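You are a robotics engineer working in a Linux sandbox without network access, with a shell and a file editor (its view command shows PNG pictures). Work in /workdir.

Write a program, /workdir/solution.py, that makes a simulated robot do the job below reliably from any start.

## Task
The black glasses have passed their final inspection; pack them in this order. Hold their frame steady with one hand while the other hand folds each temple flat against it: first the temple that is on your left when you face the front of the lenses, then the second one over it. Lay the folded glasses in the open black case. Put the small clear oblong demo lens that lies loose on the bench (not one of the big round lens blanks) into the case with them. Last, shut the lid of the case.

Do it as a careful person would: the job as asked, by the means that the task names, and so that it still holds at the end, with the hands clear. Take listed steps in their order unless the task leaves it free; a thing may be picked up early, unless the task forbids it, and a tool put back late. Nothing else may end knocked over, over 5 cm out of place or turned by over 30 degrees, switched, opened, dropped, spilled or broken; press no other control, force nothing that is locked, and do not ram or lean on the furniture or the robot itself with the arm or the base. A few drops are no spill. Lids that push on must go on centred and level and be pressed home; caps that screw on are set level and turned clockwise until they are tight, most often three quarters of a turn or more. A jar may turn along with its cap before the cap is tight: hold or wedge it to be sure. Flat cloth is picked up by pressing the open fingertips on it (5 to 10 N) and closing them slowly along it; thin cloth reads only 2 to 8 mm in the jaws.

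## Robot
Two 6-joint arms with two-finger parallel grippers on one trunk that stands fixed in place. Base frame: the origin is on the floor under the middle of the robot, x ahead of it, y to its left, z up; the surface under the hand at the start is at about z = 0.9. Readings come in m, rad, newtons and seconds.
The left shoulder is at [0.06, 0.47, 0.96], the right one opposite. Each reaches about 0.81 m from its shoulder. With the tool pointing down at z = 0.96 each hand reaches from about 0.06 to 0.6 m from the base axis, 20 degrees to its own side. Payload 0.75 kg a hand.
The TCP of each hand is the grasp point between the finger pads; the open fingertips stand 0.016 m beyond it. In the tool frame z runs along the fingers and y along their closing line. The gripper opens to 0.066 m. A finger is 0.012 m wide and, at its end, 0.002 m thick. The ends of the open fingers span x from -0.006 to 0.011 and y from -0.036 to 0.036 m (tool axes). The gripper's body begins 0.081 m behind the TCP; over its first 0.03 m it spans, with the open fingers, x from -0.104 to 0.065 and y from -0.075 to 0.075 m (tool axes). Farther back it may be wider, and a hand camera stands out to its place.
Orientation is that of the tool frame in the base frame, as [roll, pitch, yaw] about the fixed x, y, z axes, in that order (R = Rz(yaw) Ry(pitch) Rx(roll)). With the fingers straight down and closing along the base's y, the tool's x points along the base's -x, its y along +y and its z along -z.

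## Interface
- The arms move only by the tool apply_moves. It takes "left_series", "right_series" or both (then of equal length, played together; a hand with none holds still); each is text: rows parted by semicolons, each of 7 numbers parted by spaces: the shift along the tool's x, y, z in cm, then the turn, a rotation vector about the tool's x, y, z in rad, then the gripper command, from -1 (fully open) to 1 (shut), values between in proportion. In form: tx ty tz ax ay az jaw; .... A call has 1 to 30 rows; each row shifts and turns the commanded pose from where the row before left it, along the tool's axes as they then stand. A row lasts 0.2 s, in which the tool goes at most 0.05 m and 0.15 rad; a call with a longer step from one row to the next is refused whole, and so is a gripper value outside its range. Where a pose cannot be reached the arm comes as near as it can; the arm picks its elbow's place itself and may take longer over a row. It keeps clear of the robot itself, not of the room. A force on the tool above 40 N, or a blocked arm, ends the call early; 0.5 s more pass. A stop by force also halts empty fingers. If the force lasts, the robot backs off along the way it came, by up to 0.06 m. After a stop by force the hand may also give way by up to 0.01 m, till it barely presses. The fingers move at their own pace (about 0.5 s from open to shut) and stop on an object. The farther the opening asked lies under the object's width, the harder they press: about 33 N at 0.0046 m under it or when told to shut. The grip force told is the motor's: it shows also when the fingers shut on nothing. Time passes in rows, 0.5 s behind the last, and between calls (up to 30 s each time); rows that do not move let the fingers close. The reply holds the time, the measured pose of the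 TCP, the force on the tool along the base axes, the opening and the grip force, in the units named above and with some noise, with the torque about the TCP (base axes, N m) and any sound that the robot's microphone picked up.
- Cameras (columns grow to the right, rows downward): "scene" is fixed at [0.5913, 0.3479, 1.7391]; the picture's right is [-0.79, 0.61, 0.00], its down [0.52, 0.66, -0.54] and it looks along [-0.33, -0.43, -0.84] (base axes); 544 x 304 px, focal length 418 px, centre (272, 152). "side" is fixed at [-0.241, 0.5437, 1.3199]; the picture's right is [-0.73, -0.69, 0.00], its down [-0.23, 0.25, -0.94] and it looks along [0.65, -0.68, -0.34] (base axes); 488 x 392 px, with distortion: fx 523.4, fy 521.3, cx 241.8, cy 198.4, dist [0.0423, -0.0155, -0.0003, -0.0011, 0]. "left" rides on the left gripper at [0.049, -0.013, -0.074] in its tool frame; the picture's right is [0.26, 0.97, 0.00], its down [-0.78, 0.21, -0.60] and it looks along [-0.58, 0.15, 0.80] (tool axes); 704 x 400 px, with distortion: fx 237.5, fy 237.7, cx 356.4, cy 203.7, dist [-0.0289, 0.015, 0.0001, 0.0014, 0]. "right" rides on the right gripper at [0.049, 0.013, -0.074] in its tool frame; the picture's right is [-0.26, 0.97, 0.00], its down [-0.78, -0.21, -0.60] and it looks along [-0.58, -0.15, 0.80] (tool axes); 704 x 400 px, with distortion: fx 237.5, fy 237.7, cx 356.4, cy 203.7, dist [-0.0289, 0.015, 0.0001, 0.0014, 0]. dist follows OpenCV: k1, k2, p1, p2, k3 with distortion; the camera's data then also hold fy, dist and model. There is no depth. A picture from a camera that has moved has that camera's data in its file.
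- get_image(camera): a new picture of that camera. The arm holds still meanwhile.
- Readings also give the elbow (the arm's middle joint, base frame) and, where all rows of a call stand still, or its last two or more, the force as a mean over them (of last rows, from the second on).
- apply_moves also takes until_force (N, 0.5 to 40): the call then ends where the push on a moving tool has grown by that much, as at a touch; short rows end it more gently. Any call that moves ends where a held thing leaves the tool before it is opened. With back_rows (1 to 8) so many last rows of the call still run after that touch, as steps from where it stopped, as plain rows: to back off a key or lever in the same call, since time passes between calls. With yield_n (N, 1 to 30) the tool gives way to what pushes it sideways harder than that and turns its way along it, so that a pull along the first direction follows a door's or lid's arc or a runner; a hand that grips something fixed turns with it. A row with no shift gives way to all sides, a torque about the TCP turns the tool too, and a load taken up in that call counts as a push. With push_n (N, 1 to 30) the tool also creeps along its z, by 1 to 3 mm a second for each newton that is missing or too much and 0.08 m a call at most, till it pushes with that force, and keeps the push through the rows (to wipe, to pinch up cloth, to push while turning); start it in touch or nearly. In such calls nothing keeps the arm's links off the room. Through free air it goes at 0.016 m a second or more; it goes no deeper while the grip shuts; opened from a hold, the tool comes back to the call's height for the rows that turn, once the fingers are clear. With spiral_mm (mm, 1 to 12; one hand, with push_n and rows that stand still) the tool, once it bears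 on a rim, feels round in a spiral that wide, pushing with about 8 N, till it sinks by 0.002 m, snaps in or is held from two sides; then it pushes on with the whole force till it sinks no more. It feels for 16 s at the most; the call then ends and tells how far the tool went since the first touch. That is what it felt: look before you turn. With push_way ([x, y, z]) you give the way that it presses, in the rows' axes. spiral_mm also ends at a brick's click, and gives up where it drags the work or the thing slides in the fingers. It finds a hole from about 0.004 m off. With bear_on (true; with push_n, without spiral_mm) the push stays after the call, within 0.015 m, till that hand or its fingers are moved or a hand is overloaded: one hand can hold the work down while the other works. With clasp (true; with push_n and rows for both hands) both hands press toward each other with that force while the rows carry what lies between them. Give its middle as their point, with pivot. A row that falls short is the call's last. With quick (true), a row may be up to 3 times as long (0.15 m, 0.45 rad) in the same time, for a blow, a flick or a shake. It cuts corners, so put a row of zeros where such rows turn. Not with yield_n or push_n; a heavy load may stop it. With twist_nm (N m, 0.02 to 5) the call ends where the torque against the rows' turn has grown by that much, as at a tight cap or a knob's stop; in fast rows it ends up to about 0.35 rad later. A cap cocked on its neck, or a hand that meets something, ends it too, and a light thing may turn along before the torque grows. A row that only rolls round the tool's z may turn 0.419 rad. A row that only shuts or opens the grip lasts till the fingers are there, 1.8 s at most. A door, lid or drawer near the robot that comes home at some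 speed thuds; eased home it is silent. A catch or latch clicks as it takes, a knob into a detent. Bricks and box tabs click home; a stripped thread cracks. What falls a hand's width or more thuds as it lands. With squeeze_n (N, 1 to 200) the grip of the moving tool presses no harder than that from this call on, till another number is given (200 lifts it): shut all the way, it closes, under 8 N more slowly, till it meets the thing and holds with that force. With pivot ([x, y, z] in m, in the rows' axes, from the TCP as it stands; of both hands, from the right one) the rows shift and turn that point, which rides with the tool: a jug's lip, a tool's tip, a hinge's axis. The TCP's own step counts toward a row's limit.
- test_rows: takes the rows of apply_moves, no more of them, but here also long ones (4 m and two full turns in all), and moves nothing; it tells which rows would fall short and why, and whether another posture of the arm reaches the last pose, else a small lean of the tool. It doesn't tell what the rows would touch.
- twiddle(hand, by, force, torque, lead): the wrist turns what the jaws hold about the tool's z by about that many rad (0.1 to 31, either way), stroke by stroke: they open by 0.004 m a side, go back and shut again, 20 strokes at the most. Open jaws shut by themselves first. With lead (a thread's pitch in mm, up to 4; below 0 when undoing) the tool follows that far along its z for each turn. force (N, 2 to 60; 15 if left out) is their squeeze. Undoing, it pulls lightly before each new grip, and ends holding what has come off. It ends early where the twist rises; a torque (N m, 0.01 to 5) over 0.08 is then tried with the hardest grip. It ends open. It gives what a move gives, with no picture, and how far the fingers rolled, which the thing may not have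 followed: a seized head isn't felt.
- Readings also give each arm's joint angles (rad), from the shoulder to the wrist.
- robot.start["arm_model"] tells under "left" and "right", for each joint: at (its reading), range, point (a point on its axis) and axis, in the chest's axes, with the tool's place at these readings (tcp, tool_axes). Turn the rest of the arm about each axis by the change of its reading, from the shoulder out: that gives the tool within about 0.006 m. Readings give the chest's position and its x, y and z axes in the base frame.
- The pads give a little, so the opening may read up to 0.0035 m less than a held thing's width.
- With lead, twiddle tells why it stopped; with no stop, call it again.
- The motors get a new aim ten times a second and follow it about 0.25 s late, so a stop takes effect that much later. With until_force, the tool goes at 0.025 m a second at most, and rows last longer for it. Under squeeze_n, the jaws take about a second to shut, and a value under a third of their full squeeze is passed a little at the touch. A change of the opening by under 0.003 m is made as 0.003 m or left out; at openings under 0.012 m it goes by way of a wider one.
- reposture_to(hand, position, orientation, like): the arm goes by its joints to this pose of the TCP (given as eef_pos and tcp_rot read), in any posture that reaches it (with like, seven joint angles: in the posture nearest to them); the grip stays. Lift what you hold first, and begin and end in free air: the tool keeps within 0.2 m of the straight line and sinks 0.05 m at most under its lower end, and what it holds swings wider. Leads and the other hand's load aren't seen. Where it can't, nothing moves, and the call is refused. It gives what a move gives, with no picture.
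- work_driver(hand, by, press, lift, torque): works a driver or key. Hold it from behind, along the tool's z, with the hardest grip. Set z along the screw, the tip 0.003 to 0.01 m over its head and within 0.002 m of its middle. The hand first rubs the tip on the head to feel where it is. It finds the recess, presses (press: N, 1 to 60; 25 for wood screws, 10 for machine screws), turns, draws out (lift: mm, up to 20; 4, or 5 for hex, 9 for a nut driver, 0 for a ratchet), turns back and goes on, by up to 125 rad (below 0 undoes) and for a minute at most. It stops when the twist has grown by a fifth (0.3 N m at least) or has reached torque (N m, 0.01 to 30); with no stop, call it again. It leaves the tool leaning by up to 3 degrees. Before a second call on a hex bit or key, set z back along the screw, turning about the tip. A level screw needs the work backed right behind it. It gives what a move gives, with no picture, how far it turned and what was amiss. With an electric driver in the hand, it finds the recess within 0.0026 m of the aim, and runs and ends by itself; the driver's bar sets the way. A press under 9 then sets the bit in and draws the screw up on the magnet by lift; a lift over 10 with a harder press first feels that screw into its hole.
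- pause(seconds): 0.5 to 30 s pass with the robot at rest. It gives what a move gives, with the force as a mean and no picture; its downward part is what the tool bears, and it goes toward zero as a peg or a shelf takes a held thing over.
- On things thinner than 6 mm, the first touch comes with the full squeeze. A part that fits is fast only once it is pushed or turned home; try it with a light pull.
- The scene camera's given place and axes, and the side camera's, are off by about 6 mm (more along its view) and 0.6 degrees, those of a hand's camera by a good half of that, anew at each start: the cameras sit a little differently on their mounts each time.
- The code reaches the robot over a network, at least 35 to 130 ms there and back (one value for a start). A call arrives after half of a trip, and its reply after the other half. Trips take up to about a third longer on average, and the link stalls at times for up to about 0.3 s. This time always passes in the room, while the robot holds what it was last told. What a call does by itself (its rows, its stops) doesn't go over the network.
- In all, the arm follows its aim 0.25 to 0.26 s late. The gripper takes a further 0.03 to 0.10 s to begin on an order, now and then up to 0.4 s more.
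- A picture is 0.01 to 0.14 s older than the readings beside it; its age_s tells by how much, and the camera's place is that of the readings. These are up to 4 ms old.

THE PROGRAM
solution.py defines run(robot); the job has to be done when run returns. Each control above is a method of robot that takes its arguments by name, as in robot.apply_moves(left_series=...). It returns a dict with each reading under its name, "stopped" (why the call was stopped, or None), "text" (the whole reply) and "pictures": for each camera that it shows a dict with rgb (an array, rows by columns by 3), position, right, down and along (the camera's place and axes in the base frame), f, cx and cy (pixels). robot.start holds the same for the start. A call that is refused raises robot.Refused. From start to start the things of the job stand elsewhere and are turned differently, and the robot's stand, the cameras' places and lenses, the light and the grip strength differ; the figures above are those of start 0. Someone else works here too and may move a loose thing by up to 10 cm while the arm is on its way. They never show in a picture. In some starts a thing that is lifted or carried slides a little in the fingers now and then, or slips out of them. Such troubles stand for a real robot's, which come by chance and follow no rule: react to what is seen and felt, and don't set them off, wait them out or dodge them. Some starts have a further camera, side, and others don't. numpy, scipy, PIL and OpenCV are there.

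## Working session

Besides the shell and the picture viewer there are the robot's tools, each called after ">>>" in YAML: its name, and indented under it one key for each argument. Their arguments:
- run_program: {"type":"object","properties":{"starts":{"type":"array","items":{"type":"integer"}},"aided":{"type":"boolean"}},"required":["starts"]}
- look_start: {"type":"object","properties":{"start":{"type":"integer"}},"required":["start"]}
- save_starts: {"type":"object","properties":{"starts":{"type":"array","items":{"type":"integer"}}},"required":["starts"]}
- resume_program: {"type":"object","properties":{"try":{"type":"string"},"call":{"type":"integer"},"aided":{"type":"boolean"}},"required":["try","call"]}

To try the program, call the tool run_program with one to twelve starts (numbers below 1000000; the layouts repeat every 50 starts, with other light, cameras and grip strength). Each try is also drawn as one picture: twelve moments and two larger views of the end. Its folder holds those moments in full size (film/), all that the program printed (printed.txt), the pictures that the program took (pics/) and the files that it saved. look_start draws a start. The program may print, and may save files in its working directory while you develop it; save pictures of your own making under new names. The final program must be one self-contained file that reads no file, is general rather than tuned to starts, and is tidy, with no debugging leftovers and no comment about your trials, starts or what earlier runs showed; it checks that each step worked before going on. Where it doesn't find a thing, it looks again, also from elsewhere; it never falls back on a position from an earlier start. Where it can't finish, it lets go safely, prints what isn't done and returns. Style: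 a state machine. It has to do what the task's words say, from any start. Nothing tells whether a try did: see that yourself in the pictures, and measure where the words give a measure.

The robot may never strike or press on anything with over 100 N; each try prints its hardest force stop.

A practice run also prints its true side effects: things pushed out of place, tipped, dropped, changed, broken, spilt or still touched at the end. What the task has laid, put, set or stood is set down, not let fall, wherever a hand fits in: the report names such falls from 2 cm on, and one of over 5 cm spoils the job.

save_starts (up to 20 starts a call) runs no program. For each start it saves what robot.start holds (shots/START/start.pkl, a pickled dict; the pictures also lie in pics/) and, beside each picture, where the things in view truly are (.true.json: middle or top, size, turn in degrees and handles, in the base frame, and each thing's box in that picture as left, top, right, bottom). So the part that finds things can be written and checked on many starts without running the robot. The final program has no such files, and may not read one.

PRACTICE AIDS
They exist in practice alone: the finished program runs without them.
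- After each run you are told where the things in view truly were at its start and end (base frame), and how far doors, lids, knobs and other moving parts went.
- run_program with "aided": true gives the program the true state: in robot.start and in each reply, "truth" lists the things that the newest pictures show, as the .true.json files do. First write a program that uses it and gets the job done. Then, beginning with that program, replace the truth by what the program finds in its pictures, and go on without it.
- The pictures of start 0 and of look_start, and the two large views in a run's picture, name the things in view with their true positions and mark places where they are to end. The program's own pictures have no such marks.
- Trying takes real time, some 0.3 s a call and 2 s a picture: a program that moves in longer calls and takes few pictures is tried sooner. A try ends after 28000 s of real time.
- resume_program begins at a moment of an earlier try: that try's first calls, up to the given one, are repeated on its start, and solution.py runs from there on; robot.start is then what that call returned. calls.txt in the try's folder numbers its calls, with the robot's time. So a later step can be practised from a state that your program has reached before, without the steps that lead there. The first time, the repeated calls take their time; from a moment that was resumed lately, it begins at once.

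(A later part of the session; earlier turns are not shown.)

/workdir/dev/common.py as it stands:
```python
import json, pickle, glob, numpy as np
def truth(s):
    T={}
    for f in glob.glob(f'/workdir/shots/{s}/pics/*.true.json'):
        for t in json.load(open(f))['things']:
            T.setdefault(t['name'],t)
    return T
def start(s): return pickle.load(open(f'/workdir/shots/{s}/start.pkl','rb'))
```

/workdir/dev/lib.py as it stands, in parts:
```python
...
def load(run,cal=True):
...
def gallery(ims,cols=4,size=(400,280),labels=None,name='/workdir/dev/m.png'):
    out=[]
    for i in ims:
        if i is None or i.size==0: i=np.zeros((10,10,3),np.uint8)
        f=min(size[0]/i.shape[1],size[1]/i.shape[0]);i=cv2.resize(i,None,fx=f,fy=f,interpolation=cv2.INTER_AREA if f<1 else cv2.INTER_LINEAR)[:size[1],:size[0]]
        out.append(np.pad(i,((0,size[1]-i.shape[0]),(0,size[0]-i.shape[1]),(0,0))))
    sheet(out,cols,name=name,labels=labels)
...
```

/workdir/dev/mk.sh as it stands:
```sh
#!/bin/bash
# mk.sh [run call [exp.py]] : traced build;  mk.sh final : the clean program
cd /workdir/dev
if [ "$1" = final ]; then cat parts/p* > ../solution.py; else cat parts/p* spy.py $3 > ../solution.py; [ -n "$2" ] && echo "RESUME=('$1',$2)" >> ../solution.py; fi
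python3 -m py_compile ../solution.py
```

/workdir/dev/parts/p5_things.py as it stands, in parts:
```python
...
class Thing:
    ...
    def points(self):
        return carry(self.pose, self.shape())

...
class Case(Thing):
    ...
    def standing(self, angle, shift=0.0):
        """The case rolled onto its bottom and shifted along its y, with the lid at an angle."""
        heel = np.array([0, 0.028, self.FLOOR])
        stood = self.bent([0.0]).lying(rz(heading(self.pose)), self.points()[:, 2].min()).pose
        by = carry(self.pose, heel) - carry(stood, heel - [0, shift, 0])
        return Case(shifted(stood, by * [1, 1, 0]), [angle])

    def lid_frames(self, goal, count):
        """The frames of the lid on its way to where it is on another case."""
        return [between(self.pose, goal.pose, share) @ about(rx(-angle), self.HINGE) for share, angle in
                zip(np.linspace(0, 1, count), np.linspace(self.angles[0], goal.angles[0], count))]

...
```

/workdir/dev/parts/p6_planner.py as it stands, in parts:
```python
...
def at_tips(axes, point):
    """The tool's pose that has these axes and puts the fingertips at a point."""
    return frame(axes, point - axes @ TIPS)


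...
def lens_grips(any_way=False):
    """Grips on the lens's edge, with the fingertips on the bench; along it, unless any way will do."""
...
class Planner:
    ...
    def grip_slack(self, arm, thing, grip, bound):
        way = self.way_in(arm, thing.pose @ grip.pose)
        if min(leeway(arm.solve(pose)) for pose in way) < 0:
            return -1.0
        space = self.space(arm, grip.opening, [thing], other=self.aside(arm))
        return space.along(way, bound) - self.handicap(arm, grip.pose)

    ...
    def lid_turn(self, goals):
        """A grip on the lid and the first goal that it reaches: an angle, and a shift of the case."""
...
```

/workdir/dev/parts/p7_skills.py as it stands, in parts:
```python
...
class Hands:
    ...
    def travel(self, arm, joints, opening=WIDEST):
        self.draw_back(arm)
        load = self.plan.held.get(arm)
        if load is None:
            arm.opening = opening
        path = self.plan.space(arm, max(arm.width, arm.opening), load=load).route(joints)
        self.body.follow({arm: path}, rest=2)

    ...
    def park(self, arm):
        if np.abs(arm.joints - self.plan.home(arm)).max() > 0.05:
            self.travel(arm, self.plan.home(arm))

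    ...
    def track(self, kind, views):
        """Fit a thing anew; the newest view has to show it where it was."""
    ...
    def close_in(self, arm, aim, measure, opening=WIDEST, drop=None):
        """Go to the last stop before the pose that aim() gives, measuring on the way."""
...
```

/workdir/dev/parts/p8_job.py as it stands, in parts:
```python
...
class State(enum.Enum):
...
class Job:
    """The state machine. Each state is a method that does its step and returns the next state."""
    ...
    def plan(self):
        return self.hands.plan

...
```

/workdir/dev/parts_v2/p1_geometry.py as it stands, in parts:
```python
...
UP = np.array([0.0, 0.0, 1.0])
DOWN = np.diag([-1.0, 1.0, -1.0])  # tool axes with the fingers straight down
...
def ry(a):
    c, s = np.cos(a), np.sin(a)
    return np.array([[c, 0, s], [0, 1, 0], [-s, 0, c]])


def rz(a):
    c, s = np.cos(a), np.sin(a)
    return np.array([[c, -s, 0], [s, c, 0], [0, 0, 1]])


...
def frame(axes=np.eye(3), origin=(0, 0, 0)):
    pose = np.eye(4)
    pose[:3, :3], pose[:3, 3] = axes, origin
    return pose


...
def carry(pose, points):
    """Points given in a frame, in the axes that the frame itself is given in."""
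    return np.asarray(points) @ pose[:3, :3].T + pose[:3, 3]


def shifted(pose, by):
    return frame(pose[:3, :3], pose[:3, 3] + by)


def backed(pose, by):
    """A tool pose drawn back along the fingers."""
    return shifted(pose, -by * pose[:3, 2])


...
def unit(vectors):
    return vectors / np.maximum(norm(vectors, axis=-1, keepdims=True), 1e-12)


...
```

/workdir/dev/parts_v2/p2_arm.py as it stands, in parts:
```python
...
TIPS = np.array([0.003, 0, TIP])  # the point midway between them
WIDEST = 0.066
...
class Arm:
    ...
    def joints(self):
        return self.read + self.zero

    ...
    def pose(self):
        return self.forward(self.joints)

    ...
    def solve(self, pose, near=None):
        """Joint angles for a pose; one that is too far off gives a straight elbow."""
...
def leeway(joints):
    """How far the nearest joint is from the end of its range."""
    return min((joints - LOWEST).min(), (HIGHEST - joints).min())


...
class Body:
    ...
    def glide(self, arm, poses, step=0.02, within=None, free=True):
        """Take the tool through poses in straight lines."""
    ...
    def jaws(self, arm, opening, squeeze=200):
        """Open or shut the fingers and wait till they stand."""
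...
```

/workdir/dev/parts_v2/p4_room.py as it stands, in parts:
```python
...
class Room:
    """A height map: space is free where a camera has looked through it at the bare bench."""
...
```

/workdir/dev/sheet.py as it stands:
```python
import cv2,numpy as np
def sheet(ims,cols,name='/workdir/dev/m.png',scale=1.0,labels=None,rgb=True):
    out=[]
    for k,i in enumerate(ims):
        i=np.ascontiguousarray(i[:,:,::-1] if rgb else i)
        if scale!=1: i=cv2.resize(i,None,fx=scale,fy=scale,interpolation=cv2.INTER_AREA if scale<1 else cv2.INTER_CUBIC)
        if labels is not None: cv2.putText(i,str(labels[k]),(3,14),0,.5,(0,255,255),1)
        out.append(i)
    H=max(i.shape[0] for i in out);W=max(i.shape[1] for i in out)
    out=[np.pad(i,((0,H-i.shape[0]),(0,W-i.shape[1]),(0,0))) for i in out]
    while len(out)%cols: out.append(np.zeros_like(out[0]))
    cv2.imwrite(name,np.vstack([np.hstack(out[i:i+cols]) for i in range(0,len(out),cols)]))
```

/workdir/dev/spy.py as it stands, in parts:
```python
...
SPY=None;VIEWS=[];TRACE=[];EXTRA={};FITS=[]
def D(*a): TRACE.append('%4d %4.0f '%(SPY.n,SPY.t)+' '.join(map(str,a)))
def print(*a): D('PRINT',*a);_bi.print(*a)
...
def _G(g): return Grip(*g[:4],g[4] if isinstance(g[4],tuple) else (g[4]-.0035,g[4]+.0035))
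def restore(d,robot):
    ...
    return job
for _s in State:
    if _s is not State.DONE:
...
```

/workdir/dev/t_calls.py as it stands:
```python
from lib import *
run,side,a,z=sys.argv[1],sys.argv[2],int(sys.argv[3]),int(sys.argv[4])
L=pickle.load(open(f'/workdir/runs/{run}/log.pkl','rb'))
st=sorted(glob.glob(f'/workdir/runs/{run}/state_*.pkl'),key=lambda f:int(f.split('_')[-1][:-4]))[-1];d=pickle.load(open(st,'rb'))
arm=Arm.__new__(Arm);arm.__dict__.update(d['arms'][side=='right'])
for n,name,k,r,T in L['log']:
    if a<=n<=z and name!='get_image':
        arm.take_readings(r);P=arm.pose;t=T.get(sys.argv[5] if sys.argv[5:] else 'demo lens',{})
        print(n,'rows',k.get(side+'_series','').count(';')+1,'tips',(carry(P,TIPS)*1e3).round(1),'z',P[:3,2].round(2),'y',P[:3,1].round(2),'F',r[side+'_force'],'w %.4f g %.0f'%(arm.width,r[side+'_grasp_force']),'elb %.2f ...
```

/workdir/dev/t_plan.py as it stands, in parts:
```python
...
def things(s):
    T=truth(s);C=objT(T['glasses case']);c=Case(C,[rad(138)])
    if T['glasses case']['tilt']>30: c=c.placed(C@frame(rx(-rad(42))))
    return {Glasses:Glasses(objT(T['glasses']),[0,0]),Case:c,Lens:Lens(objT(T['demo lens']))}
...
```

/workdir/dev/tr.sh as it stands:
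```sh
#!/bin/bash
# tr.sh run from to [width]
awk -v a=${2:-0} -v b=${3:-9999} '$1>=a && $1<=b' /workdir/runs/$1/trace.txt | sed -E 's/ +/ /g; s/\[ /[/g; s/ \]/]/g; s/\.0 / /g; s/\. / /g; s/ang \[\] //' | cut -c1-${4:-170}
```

```bash
cd /workdir/dev; cat >> lib.py <<'E'
_spy=open('/workdir/dev/spy.py').read();exec(_spy[_spy.index('def _G('):_spy.index('for _s in State:')],globals())
def state(run,n=24): return restore(pickle.load(open(f'/workdir/runs/{run}/state_{n}.pkl','rb')),None)
def roommap(P,scale=5):
    h=P.room.height;im=cv2.applyColorMap((np.clip(h/.32,0,1)*255).astype(np.uint8),cv2.COLORMAP_JET)[...,::-1].copy();im[h==0]=230
    im=cv2.resize(im,None,fx=scale,fy=scale,interpolation=cv2.INTER_NEAREST)
    for t in P.things.values():
        for p in t.points(): cv2.circle(im,(int(((p[1]-Room.YS[0])/.01+.5)*scale),int(((p[0]-Room.XS[0])/.01+.5)*scale)),1,(0,0,0),-1)
    return im[::-1,::-1][10*scale:65*scale,15*scale:125*scale]
E
python3 - <<'E'
from lib import *
R=['022_start%d'%s for s in(5,11,36,9,7,8)]
gallery([roommap(state(r).plan) for r in R],2,(550,275),R)
E
```

```text
(no output)
```

View /workdir/dev/m.png

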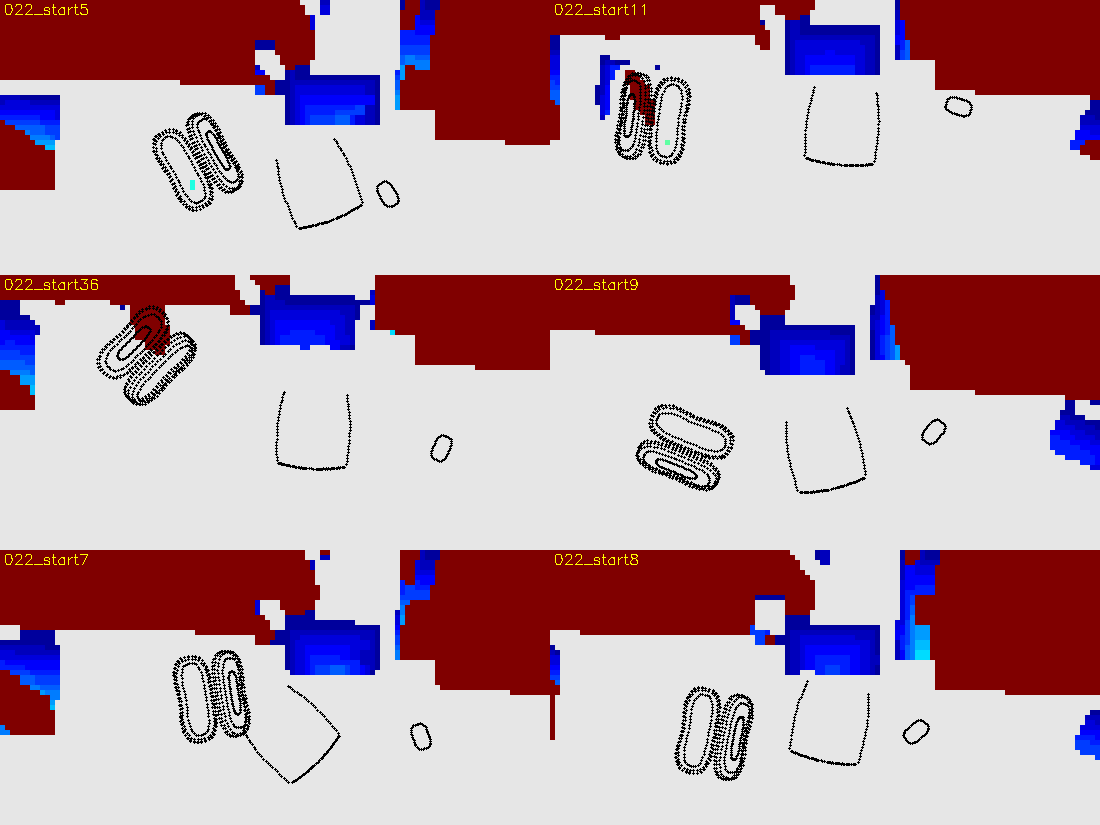

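```bash
cd /workdir/dev; python3 - <<'E'
from lib import *
L,b,V=load('022_start11',cal=False)
ims=[cv2.imread('/workdir/shots/11/pics/000_scene.png')[...,::-1]]+[v.rgb for v in V if v.arm.side=='right'][2:7]
gallery(ims,2,(600,340))
E
```

```text
(no output)
```

View /workdir/dev/m.png

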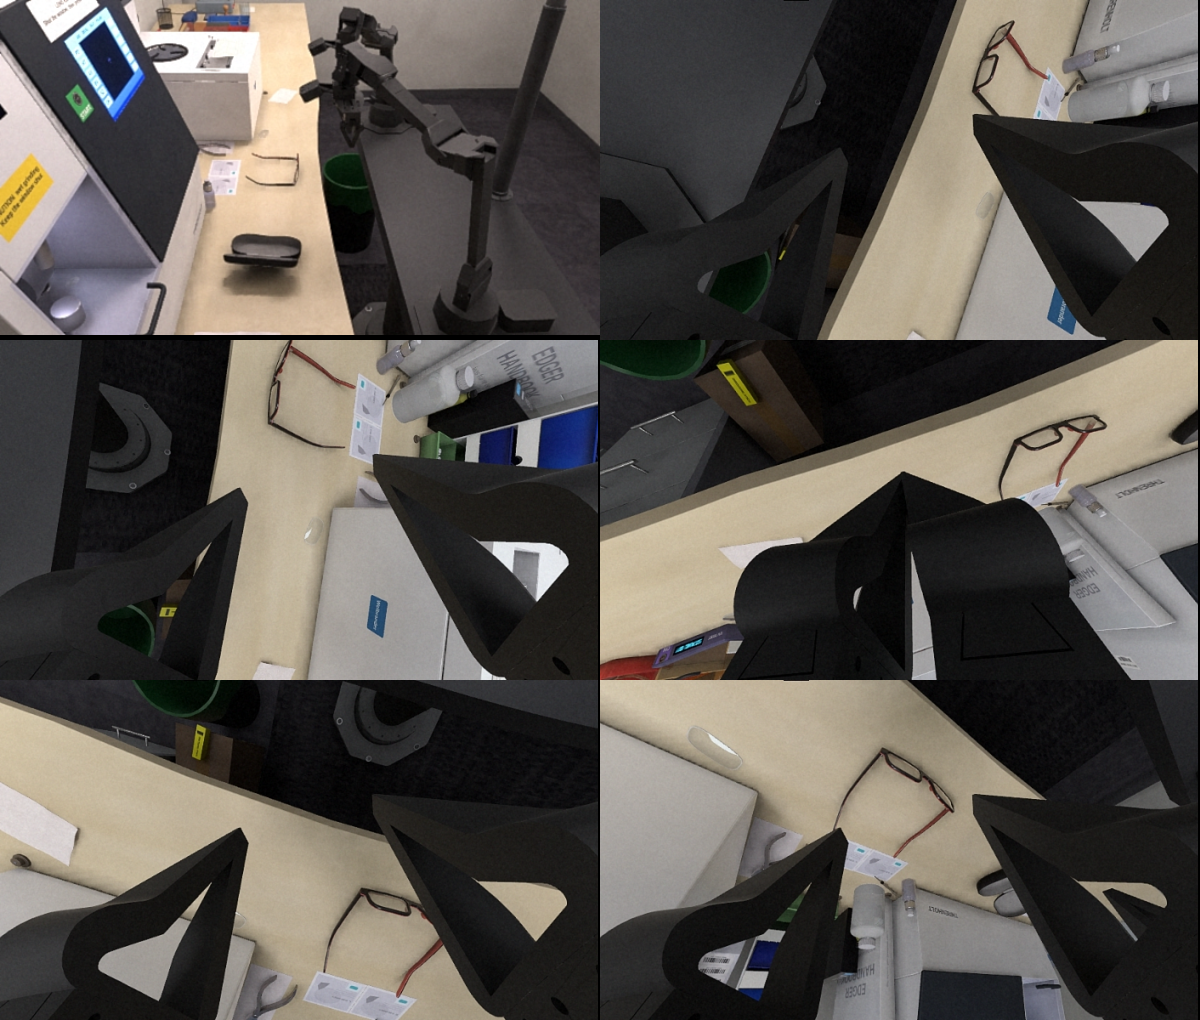

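```bash
cd /workdir/dev; grep -n "TAKE_LENS" ../runs/022_start12/trace.txt | cut -c1-60; cat > x_lens.py <<'E'

def _exp(job):
    h,p,b=job.hands,job.plan,job.body;arm=b.right
    h.park(b.left)
    g0=next(g for g in lens_grips(True) if p.grip_slack(arm,p.things[Lens],g,0)>.008)
    h.close_in(arm,lambda:p.things[Lens].pose@g0.pose,lambda v:h.track(Lens,v))
    off=p.things[Lens].pose[:3,3]-SPY.truth['demo lens']['centre'];home=p.things[Lens].pose[:3,3].copy()
    def now():
        T=SPY.truth['demo lens'];return frame(rz(rad(T['yaw'])),np.array(T['centre'])+off)
    def grip(quarter,lean,fw,squeeze,press,to=None):
        L=now();opts=[]
        for q in (quarter,quarter+2):
            for s in (1,-1):
                ax=L[:3,:3]@rz(q*np.pi/2)@ry(s*rad(lean))@DOWN;f=unit(ax[:,2]*[1,1,0])
                P=at_tips(ax,L[:3,3]+[0,0,.005*rad(lean)-.0022]+f*fw*(lean>0))
                if leeway(arm.solve(P))>.1: opts.append((f@unit(L[:3,3]-arm.shoulder)+.3*np.random.rand()-.2*abs(arm.solve(P)[5]-arm.joints[5]),P,f))
        _,P,f=max(opts,key=lambda o:o[0]);op=WIDEST if quarter else .052
        h.exits.pop(arm,None);h.travel(arm,arm.solve(backed(P,.03)),op)
        b.glide(arm,[backed(P,.008)],step=.008,within=.002);b.glide(arm,[shifted(P,-press*UP)],step=.005,free=False)
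        t=carry(arm.pose,TIPS)-L[:3,3];F=SPY.last['right_force'][2]
        for s in squeeze: b.jaws(arm,0,s)
        w=arm.width;m=now()[:3,3]-L[:3,3];t2=carry(arm.pose,TIPS)-L[:3,3];o=''
        if w>.02:
            b.glide(arm,[backed(P,.015)],step=.008);o='lifted %.0f tilt %s'%((now()[2,3]-L[2,3])*1e3,SPY.truth['demo lens']['tilt'])
            Q=shifted(P,(home-L[:3,3])*[1,1,0]);b.glide(arm,[shifted(Q,.012*UP),shifted(Q,-.002*UP)],step=.01,free=False)
        b.jaws(arm,op);b.glide(arm,[backed(arm.pose,.03)])
        D('X %s lean %d fw %.0f sq %s pr %.1f cam %s | tips %.1f>%.1f z %.1f F %.0f w %.1f moved %.0f %s'%('along' if quarter else 'cross',lean,fw*1e3,squeeze,press*1e3,'up' if P[2,0]>0 else 'dn',t@f*1e3,t2@f*1e3,t[2]*1e3,F,w*1e3,m@f*1e3,o))
        return w>.02 and abs(m@f)<.006
    for rep in range(2):
      for quarter in (1,0):
        for lean in (30,20):
            for fw,sq,pr in ((0,(14,),.0035),(.004,(14,),.0035),(.008,(14,),.0035),(.004,(5,14),.0035),(.004,(14,),.006)):
                try:
                    if not grip(quarter,lean,fw,sq,pr) and norm(now()[:3,3]-home)>.03: grip(quarter,0,0,(14,),.0035)
                except Setback as e: D('X setback',e)
    return State.DONE
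Job.recover=_exp
E
N=$(grep -m1 "TAKE_LENS" ../runs/022_start12/trace.txt | awk '{print $1}'); echo $N; ./mk.sh 022_start12 $N x_lens.py
```

```text
33:  92  151 TAKE_LENS cpu 19 | sses [375 183 921] y146.0 t0
43: 116  183 TAKE_LENS cpu 20 | sses [375 183 921] y146.0 t0
92
```

>>> resume_program:
  try: "022_start12"
  call: 92
  aided: true

```text
start 12: the program ran to its end; ended at 782 s after 432 calls; force stops 3, the hardest at 40 N; side effects: none; picture: runs/023_start12/film.png
truly, at the start (base frame, m): glasses middle [0.316, -0.021, 0.918], turned -98.0 degrees; left temple middle [0.397, 0.038, 0.907], turned to 0.0 degrees (shut 0.0, open 89.0); right temple middle [0.376, -0.101, 0.907], turned to 0.0 degrees (shut 0.0, open 89.0); black glasses case top [0.368, 0.175, 0.903], turned 147.0 degrees; demo lens middle [0.392, -0.151, 0.902], turned -174.0 degrees; glasses case middle [0.367, 0.174, 0.915], turned 147.0 degrees; black case lid middle [0.326, 0.11, 0.946], turned to 138.0 degrees (shut 0.0, open 138.0); order card middle [0.541, -0.517, 1.148], turned -89.0 degrees; lens cloth middle [0.362, -0.625, 0.901], its own corners [[0.35, -0.551, 0.903], [0.298, -0.665, 0.902], [0.373, -0.697, 0.903], [0.423, -0.584, 0.9]], 97% lying open; used lens block middle [0.434, -0.655, 0.904], turned -90.0 degrees; spray button middle [0.57, 0.064, 0.982], slid to -0.0 (shut 0.0, open 0.005); lens spray middle [0.57, 0.064, 0.938], turned -90.0 degrees; lens envelope middle [0.548, -0.028, 0.9], turned -92.0 degrees; lid middle [0.656, 0.0, 1.037], turned -82.0 degrees
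truly, at the end (base frame, m): glasses middle [0.375, 0.183, 0.921], turned 146.0 degrees; left temple middle [0.371, 0.173, 0.91], turned to 89.0 degrees (shut 0.0, open 89.0); right temple middle [0.365, 0.172, 0.91], turned to 85.2 degrees (shut 0.0, open 89.0); black glasses case top [0.368, 0.175, 0.903], turned 147.0 degrees; demo lens middle [0.391, -0.152, 0.902], turned 141.0 degrees; glasses case middle [0.367, 0.174, 0.915], turned 147.0 degrees; black case lid middle [0.326, 0.11, 0.946], turned to 138.0 degrees (shut 0.0, open 138.0); lens envelope middle [0.547, -0.12, 0.9], turned -91.0 degrees; lens envelope middle [0.548, -0.028, 0.9], turned -92.0 degrees; backing strip middle [0.634, -0.246, 0.9], turned -94.0 degrees; pliers middle [0.633, -0.222, 0.905], turned -106.0 degrees; pliers handle middle [0.639, -0.245, 0.905], turned to 0.0 degrees (shut 0.0, open 30.0); lens spray middle [0.57, 0.064, 0.938], turned -90.0 degrees; spray button middle [0.57, 0.064, 0.982], slid to -0.0 (shut 0.0, open 0.005); precision screwdriver middle [0.609, 0.022, 0.904], turned -29.0 degrees; rinse bottle middle [0.656, 0.0, 0.97], turned -82.0 degrees
truly, parts that move: left temple turns from 0 (shut) to 89 (open) degrees: 0 at the start, 0 to 89 on the way, 89 at the end; right temple turns from 0 (shut) to 89 (open) degrees: 0 at the start, 0 to 85.2 on the way, 85.2 at the end; black case lid turns from 0 (shut) to 138 (open) degrees: 138 at the start, 138 to 138 on the way, 138 at the end; spray button slides from 0 (shut) to 5 (open) mm: -0 at the start, -0 to -0 on the way, -0 at the end; pliers handle turns from 0 (shut) to 30 (open) degrees: 0 at the start, 0 to 0 on the way, 0 at the end
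```

```bash
cd /workdir/dev; grep -E " X |Error|Trace" ../runs/023_start12/trace.txt | cut -c11-
```

```text
X along lean 30 fw 0 sq (14,) pr 3.5 cam dn | tips -2.2>1.1 z 2.3 F 10 w 0.0 moved 13 
X along lean 30 fw 4 sq (14,) pr 3.5 cam dn | tips 1.6>4.1 z 2.6 F 12 w 0.0 moved 17 
X along lean 0 fw 0 sq (14,) pr 3.5 cam dn | tips 0.0>0.0 z -0.9 F 13 w 51.2 moved 0 lifted 13 tilt 1
X along lean 30 fw 8 sq (14,) pr 3.5 cam dn | tips 6.1>8.3 z 2.3 F 18 w 51.2 moved 2 lifted 11 tilt 1
X along lean 30 fw 4 sq (5, 14) pr 3.5 cam dn | tips 2.5>7.0 z 2.3 F 15 w 26.0 moved 16 lifted 0 tilt 0
X along lean 30 fw 4 sq (14,) pr 6.0 cam dn | tips 0.3>2.4 z 2.3 F 20 w 0.0 moved 17 
X along lean 0 fw 0 sq (14,) pr 3.5 cam dn | tips 0.0>0.0 z -1.1 F 15 w 51.2 moved 0 lifted 16 tilt 0
X along lean 20 fw 0 sq (14,) pr 3.5 cam dn | tips -1.7>-0.8 z 1.4 F 17 w 0.0 moved 12 
X along lean 20 fw 4 sq (14,) pr 3.5 cam dn | tips 2.5>3.1 z 1.6 F 15 w 51.2 moved -3 lifted 13 tilt 1
X along lean 20 fw 8 sq (14,) pr 3.5 cam dn | tips 6.9>7.5 z 1.2 F 15 w 51.2 moved -0 lifted 14 tilt 0
X along lean 20 fw 4 sq (5, 14) pr 3.5 cam dn | tips 3.0>4.2 z 1.1 F 16 w 51.2 moved -2 lifted 14 tilt 1
X along lean 20 fw 4 sq (14,) pr 6.0 cam dn | tips 2.4>3.4 z 1.2 F 21 w 51.2 moved -3 lifted 12 tilt 2
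X cross lean 30 fw 0 sq (14,) pr 3.5 cam up | tips -1.7>1.4 z 2.1 F 18 w 30.7 moved 5 lifted 12 tilt 1
X cross lean 30 fw 4 sq (14,) pr 3.5 cam up | tips 3.7>7.4 z 2.3 F 10 w 31.3 moved 2 lifted 9 tilt 0
X cross lean 30 fw 8 sq (14,) pr 3.5 cam up | tips 8.6>11.5 z 2.3 F 8 w 31.0 moved 1 lifted 9 tilt 1
X cross lean 30 fw 4 sq (5, 14) pr 3.5 cam up | tips 4.7>8.7 z 2.5 F 9 w 31.0 moved 2 lifted 10 tilt 0
X cross lean 30 fw 4 sq (14,) pr 6.0 cam up | tips 3.4>6.3 z 2.4 F 15 w 31.0 moved 2 lifted 11 tilt 3
X cross lean 20 fw 0 sq (14,) pr 3.5 cam up | tips 0.1>2.5 z 1.3 F 14 w 30.4 moved 5 lifted 13 tilt 0
X cross lean 20 fw 4 sq (14,) pr 3.5 cam up | tips 3.4>6.8 z 1.4 F 19 w 31.0 moved 2 lifted 13 tilt 1
X cross lean 20 fw 8 sq (14,) pr 3.5 cam up | tips 6.8>9.9 z 1.3 F 14 w 31.3 moved 2 lifted 13 tilt 1
X cross lean 20 fw 4 sq (5, 14) pr 3.5 cam up | tips 2.9>5.9 z 1.2 F 16 w 31.0 moved 3 lifted 13 tilt 0
X cross lean 20 fw 4 sq (14,) pr 6.0 cam up | tips 2.9>6.0 z 1.2 F 20 w 31.0 moved 3 lifted 13 tilt 0
X along lean 30 fw 0 sq (14,) pr 3.5 cam dn | tips -2.0>-0.0 z 2.1 F 15 w 0.0 moved 16 
X setback a move was cut short: stopped in row 1 (right hand): the force on the tool passed its limit at 40 N (the readings are from after the stop); the commanded pose is now the measured one
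X along lean 30 fw 8 sq (14,) pr 3.5 cam dn | tips 8.9>10.1 z 2.6 F 10 w 51.2 moved 1 lifted 9 tilt 1
X setback a move was cut short: stopped in row 1 (right hand): the force on the tool passed its limit at 40 N (the readings are from after the stop); the commanded pose is now the measured one
X setback a move was cut short: stopped in row 1 (right hand): the force on the tool passed its limit at 40 N (the readings are from after the stop); the commanded pose is now the measured one
X along lean 20 fw 0 sq (14,) pr 3.5 cam dn | tips -0.7>2.5 z 1.4 F 16 w 0.0 moved 9 
X along lean 0 fw 0 sq (14,) pr 3.5 cam dn | tips 0.0>0.0 z -0.9 F 13 w 51.2 moved 0 lifted 16 tilt 1
X setback a move was cut short: stopped in row 3 (right hand): the held thing left the tool; the commanded pose is now the measured one
X along lean 20 fw 8 sq (14,) pr 3.5 cam dn | tips 9.1>9.0 z 1.7 F 14 w 51.2 moved -0 lifted 13 tilt 1
X setback a move was cut short: stopped in row 3 (right hand): the held thing left the tool; the commanded pose is now the measured one
X along lean 20 fw 4 sq (14,) pr 6.0 cam dn | tips 3.3>7.0 z 1.5 F 23 w 0.0 moved 15 
X along lean 0 fw 0 sq (14,) pr 3.5 cam dn | tips 0.0>0.0 z -1.1 F 14 w 51.2 moved 0 lifted 15 tilt 0
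X cross lean 30 fw 0 sq (14,) pr 3.5 cam dn | tips -1.5>-0.8 z 2.1 F 16 w 30.4 moved 4 lifted 11 tilt 1
X cross lean 30 fw 4 sq (14,) pr 3.5 cam dn | tips 2.6>3.2 z 2.3 F 11 w 31.0 moved 1 lifted 11 tilt 1
X cross lean 30 fw 8 sq (14,) pr 3.5 cam dn | tips 6.7>7.6 z 2.2 F 17 w 31.0 moved -0 lifted 13 tilt 1
X cross lean 30 fw 4 sq (5, 14) pr 3.5 cam dn | tips 2.6>3.0 z 2.2 F 15 w 31.0 moved 1 lifted 11 tilt 1
X cross lean 30 fw 4 sq (14,) pr 6.0 cam dn | tips 2.4>3.8 z 2.2 F 18 w 31.0 moved 4 lifted 12 tilt 1
X cross lean 20 fw 0 sq (14,) pr 3.5 cam dn | tips -1.1>-0.9 z 1.4 F 19 w 30.7 moved 1 lifted 14 tilt 1
X cross lean 20 fw 4 sq (14,) pr 3.5 cam dn | tips 3.3>3.8 z 1.1 F 18 w 31.0 moved 1 lifted 12 tilt 1
X cross lean 20 fw 8 sq (14,) pr 3.5 cam dn | tips 7.3>7.4 z 1.1 F 14 w 31.3 moved 0 lifted 14 tilt 1
X cross lean 20 fw 4 sq (5, 14) pr 3.5 cam dn | tips 2.7>3.3 z 1.2 F 16 w 31.3 moved -0 lifted 16 tilt 0
X cross lean 20 fw 4 sq (14,) pr 6.0 cam dn | tips 3.2>6.5 z 1.2 F 20 w 31.0 moved 3 lifted 15 tilt 1
```

```bash
cd /workdir/dev; grep -n "STOPPED" ../runs/023_start12/trace.txt | cut -c1-60; python3 - <<'E'
from lib import *
L=pickle.load(open('/workdir/runs/023_start12/log.pkl','rb'));log=L['log']
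for i,(n,name,k,r,T) in enumerate(log):
    if r.get('stopped') and 'force' in r['stopped']:
        for n,name,k,r,T in log[i-2:i+1]: print(n,k['right_series'].count(';')+1,r['right_joint angles'],r['right_eef_pos'],r['right_force'],k['right_series'][:60])
        print()
E
./tr.sh 022_start7 130 999 200 | sed -E 's/sses \[[^]]*\] y-?[0-9]+ t[0-9]+ l [-0-9.]+ r [-0-9.]+ lens \[[^]]*\] y-?[0-9]+ t[0-9]+//'
```

```text
26: 322  492 STOPPED stopped in row 1 (right hand): the forc
29: 345  524 STOPPED stopped in row 1 (right hand): the forc
31: 350  533 STOPPED stopped in row 1 (right hand): the forc
35: 375  571 STOPPED stopped in row 3 (right hand): the held
38: 394  600 STOPPED stopped in row 3 (right hand): the held
320 4 [0.621, 0.255, 0.0, 1.819, 0.567, 0.869, -1.255] [0.3761, -0.1432, 0.9158] [-0.9, -3.7, 14.3] 0.05287 -0.04040 0.35689 0.00123 -0.00030 0.00057 -1.00000;0
321 2 [0.623, 0.255, 0.0, 1.822, 0.576, 0.86, -1.26] [0.3758, -0.1412, 0.9159] [-4.1, -6.2, 10.0] 0.00000 0.00000 0.00000 0.00000 0.00000 0.00000 1.00000;0.00
322 2 [0.628, 0.253, 0.0, 1.826, 0.579, 0.866, -1.262] [0.3722, -0.1403, 0.9161] [1.4, -0.1, -1.4] 0.00000 0.00000 0.00000 0.00000 0.00000 0.00000 -1.00000;0.0

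343 2 [0.639, 0.195, 0.0, 1.909, 0.487, 0.668, -0.904] [0.3902, -0.153, 0.9159] [-0.3, -4.3, 11.8] 0.00000 0.00000 0.00000 0.00000 0.00000 0.00000 1.00000;0.00
344 2 [0.637, 0.197, 0.0, 1.909, 0.489, 0.667, -0.909] [0.3907, -0.1533, 0.9156] [-3.9, -4.2, 9.7] 0.00000 0.00000 0.00000 0.00000 0.00000 0.00000 1.00000;0.00
345 2 [0.651, 0.194, 0.0, 1.913, 0.49, 0.679, -0.899] [0.3832, -0.1494, 0.9157] [-0.9, 0.5, -0.8] 0.00000 0.00000 0.00000 0.00000 0.00000 0.00000 -1.00000;0.0

348 4 [0.674, 0.222, 0.0, 1.871, 0.431, 0.653, -0.777] [0.3931, -0.1393, 0.9152] [-3.9, -7.7, 18.5] 0.75255 0.24058 0.70740 -0.00691 0.01358 0.00376 -1.00000;0.
349 2 [0.679, 0.225, 0.0, 1.873, 0.443, 0.641, -0.792] [0.3925, -0.1357, 0.9149] [3.3, -0.5, 18.4] 0.00000 0.00000 0.00000 0.00000 0.00000 0.00000 1.00000;0.00
350 2 [0.696, 0.218, 0.0, 1.878, 0.442, 0.651, -0.784] [0.3834, -0.1317, 0.9152] [-4.0, -4.0, 1.0] 0.00000 0.00000 0.00000 0.00000 0.00000 0.00000 -1.00000;0.0

 136 217 track Case [444.8 154.4 912.3] rot [-0.8 -0.7 -171.2] ang [136.2] sup 0.84/474 newest 0.83/161
 136 217 packed Glasses [-1 8.3 6.8] rot [-0.8 2.4 178.9] ang [88.4 85.9] 0.71
 136 217 packed Lens [1.6 -14.7 -4.2] rot [24.1 3 0.8] 0.66
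 136 217 RAISE_LID cpu 21 |  case [442 151 915] y-171 t0 b 138.0
 136 217 lidgrip goal 76 shift 0.000 phi 45 cant -15
 138 220 track Case [445.2 155.1 911.7] rot [-0.1 -0.3 -171.] ang [138.3] sup 0.67/92 newest 0.67/92
 140 221 track Case [445.4 155.2 912.3] rot [0.7 -0.1 -171.1] ang [139.2] sup 0.68/170 newest 0.65/78
 143 226 grasp left 0.0109
 144 227 PRINT RAISE_LID: the left arm cannot go that way
 144 227 RECOVER cpu 21 |  case [442 157 915] y-171 t0 b 138.0
 145 229 RAISE_LID cpu 21 |  case [442 157 915] y-171 t0 b 138.0
 145 229 lidgrip goal 76 shift 0.000 phi 14 cant -36
 147 231 track Case [444 160.1 912.8] rot [0.7 -0.3 -171.1] ang [138.3] sup 0.66/66 newest 0.66/66
 149 232 track Case [444.4 160.1 912.8] rot [0.2 -0.3 -171.1] ang [137.6] sup 0.70/126 newest 0.73/60
 152 237 grasp left 0.0074
 161 253 lid Case [440.7 162.4 912.] rot [0.1 -0.1 -170.9] ang [72.5] sup 0.71/462
 161 253 SHUT_LID cpu 22 |  case [438 160 915] y-171 t0 b 71.4
 163 258 track Case [440.8 162 914.3] rot [0.1 -0 -170.8] ang [71.6] sup 0.79/74 newest 0.79/74
 166 260 track Case [440.4 161.7 915.3] rot [-0 0.1 -170.8] ang [71.3] sup 0.84/128 newest 0.85/55
 169 267 heard: click
 176 276 lid Case [440.6 162.3 914.] rot [0.1 -0.1 -171.4] ang [0.] sup 0.00/0
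 176 276 FINISH cpu 23 |  case [438 160 915] y-171 t0 b 0.2
 177 281 PRINT The glasses and the lens are packed.
 177 281 END real 391 s, cpu 23 s |  case [438 160 915] y-171 t0 b 0.2
```

```bash
cd /workdir/dev; python3 - <<'E'
from lib import *
j=state('022_start7',136);P=j.plan;arm=j.body.left
g,goal=P.lid_turn([(rad(76),0.)])
c=P.things[Case]
for c in (c,state('022_start7',144).plan.things[Case]):
  for lid in c.lid_frames(c.standing(*goal),10): q=arm.solve(lid@g.pose);print(q.round(2),round(leeway(q),3))
  print()
E
python3 t_calls.py 022_start7 left 139 145 "glasses case"
```

```text
[ 0.89  0.74  0.74 -0.23  1.56 -2.11] 0.084
[ 0.86  0.61  0.96 -0.17  1.37 -2.1 ] 0.3
[ 0.83  0.5   1.14 -0.11  1.2  -2.11] 0.475
[ 0.8   0.41  1.29 -0.03  1.04 -2.14] 0.629
[ 0.76  0.33  1.43  0.07  0.88 -2.2 ] 0.552
[ 0.72  0.26  1.56  0.2   0.74 -2.3 ] 0.406
[ 0.68  0.21  1.68  0.39  0.61 -2.47] 0.276
[ 0.63  0.17  1.79  0.67  0.51 -2.73] 0.177
[ 0.59  0.14  1.89  1.05  0.46 -3.09] -0.157
[0.55 0.13 1.98 1.46 0.49 2.81] 0.12

[ 0.89  0.77  0.7  -0.25  1.59 -2.12] 0.045
[ 0.87  0.63  0.93 -0.19  1.4  -2.1 ] 0.272
[ 0.84  0.51  1.11 -0.13  1.22 -2.1 ] 0.454
[ 0.8   0.42  1.27 -0.05  1.06 -2.13] 0.613
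[ 0.76  0.34  1.42  0.05  0.9  -2.18] 0.567
[ 0.72  0.27  1.55  0.18  0.75 -2.28] 0.417
[ 0.68  0.21  1.67  0.37  0.61 -2.45] 0.283
[ 0.64  0.17  1.78  0.66  0.51 -2.71] 0.18
[ 0.59  0.14  1.88  1.04  0.46 -3.07] -0.144
[0.54 0.13 1.97 1.45 0.49 2.81] 0.116

139 rows 4 tips [452.8  60.9 985.8] z [ 0.29  0.05 -0.96] y [ 0.16 -0.99 -0.01] F [-14.7, 17.0, -6.0] w 0.0339 g 0 elb 0.77 [442. 151. 915.] -171.0 0
141 rows 5 tips [460.2  63.3 956.3] z [ 0.24  0.09 -0.97] y [ 0.15 -0.99 -0.06] F [-20.5, 23.6, -8.8] w 0.0339 g 0 elb 0.72 [442. 151. 915.] -171.0 0
142 rows 2 tips [460.7  62.9 955.7] z [ 0.24  0.09 -0.97] y [ 0.15 -0.99 -0.06] F [3.7, -3.3, 3.5] w 0.0109 g 14 elb 0.69 [442. 157. 916.] -171.0 1
143 rows 2 tips [460.6  62.9 955.4] z [ 0.24  0.1  -0.97] y [ 0.15 -0.99 -0.06] F [2.5, -3.3, 3.2] w 0.0109 g 15 elb 0.69 [442. 157. 916.] -171.0 1
144 rows 2 tips [460.6  63.  954.9] z [ 0.24  0.1  -0.97] y [ 0.15 -0.99 -0.06] F [-0.3, -0.7, 2.8] w 0.0338 g 0 elb 0.70 [442. 157. 915.] -171.0 0
145 rows 5 tips [450.9  59.  998.8] z [ 0.31  0.03 -0.95] y [ 0.16 -0.99  0.02] F [18.6, -25.2, 7.7] w 0.0338 g 0 elb 0.77 [442. 157. 915.] -171.0 0
```

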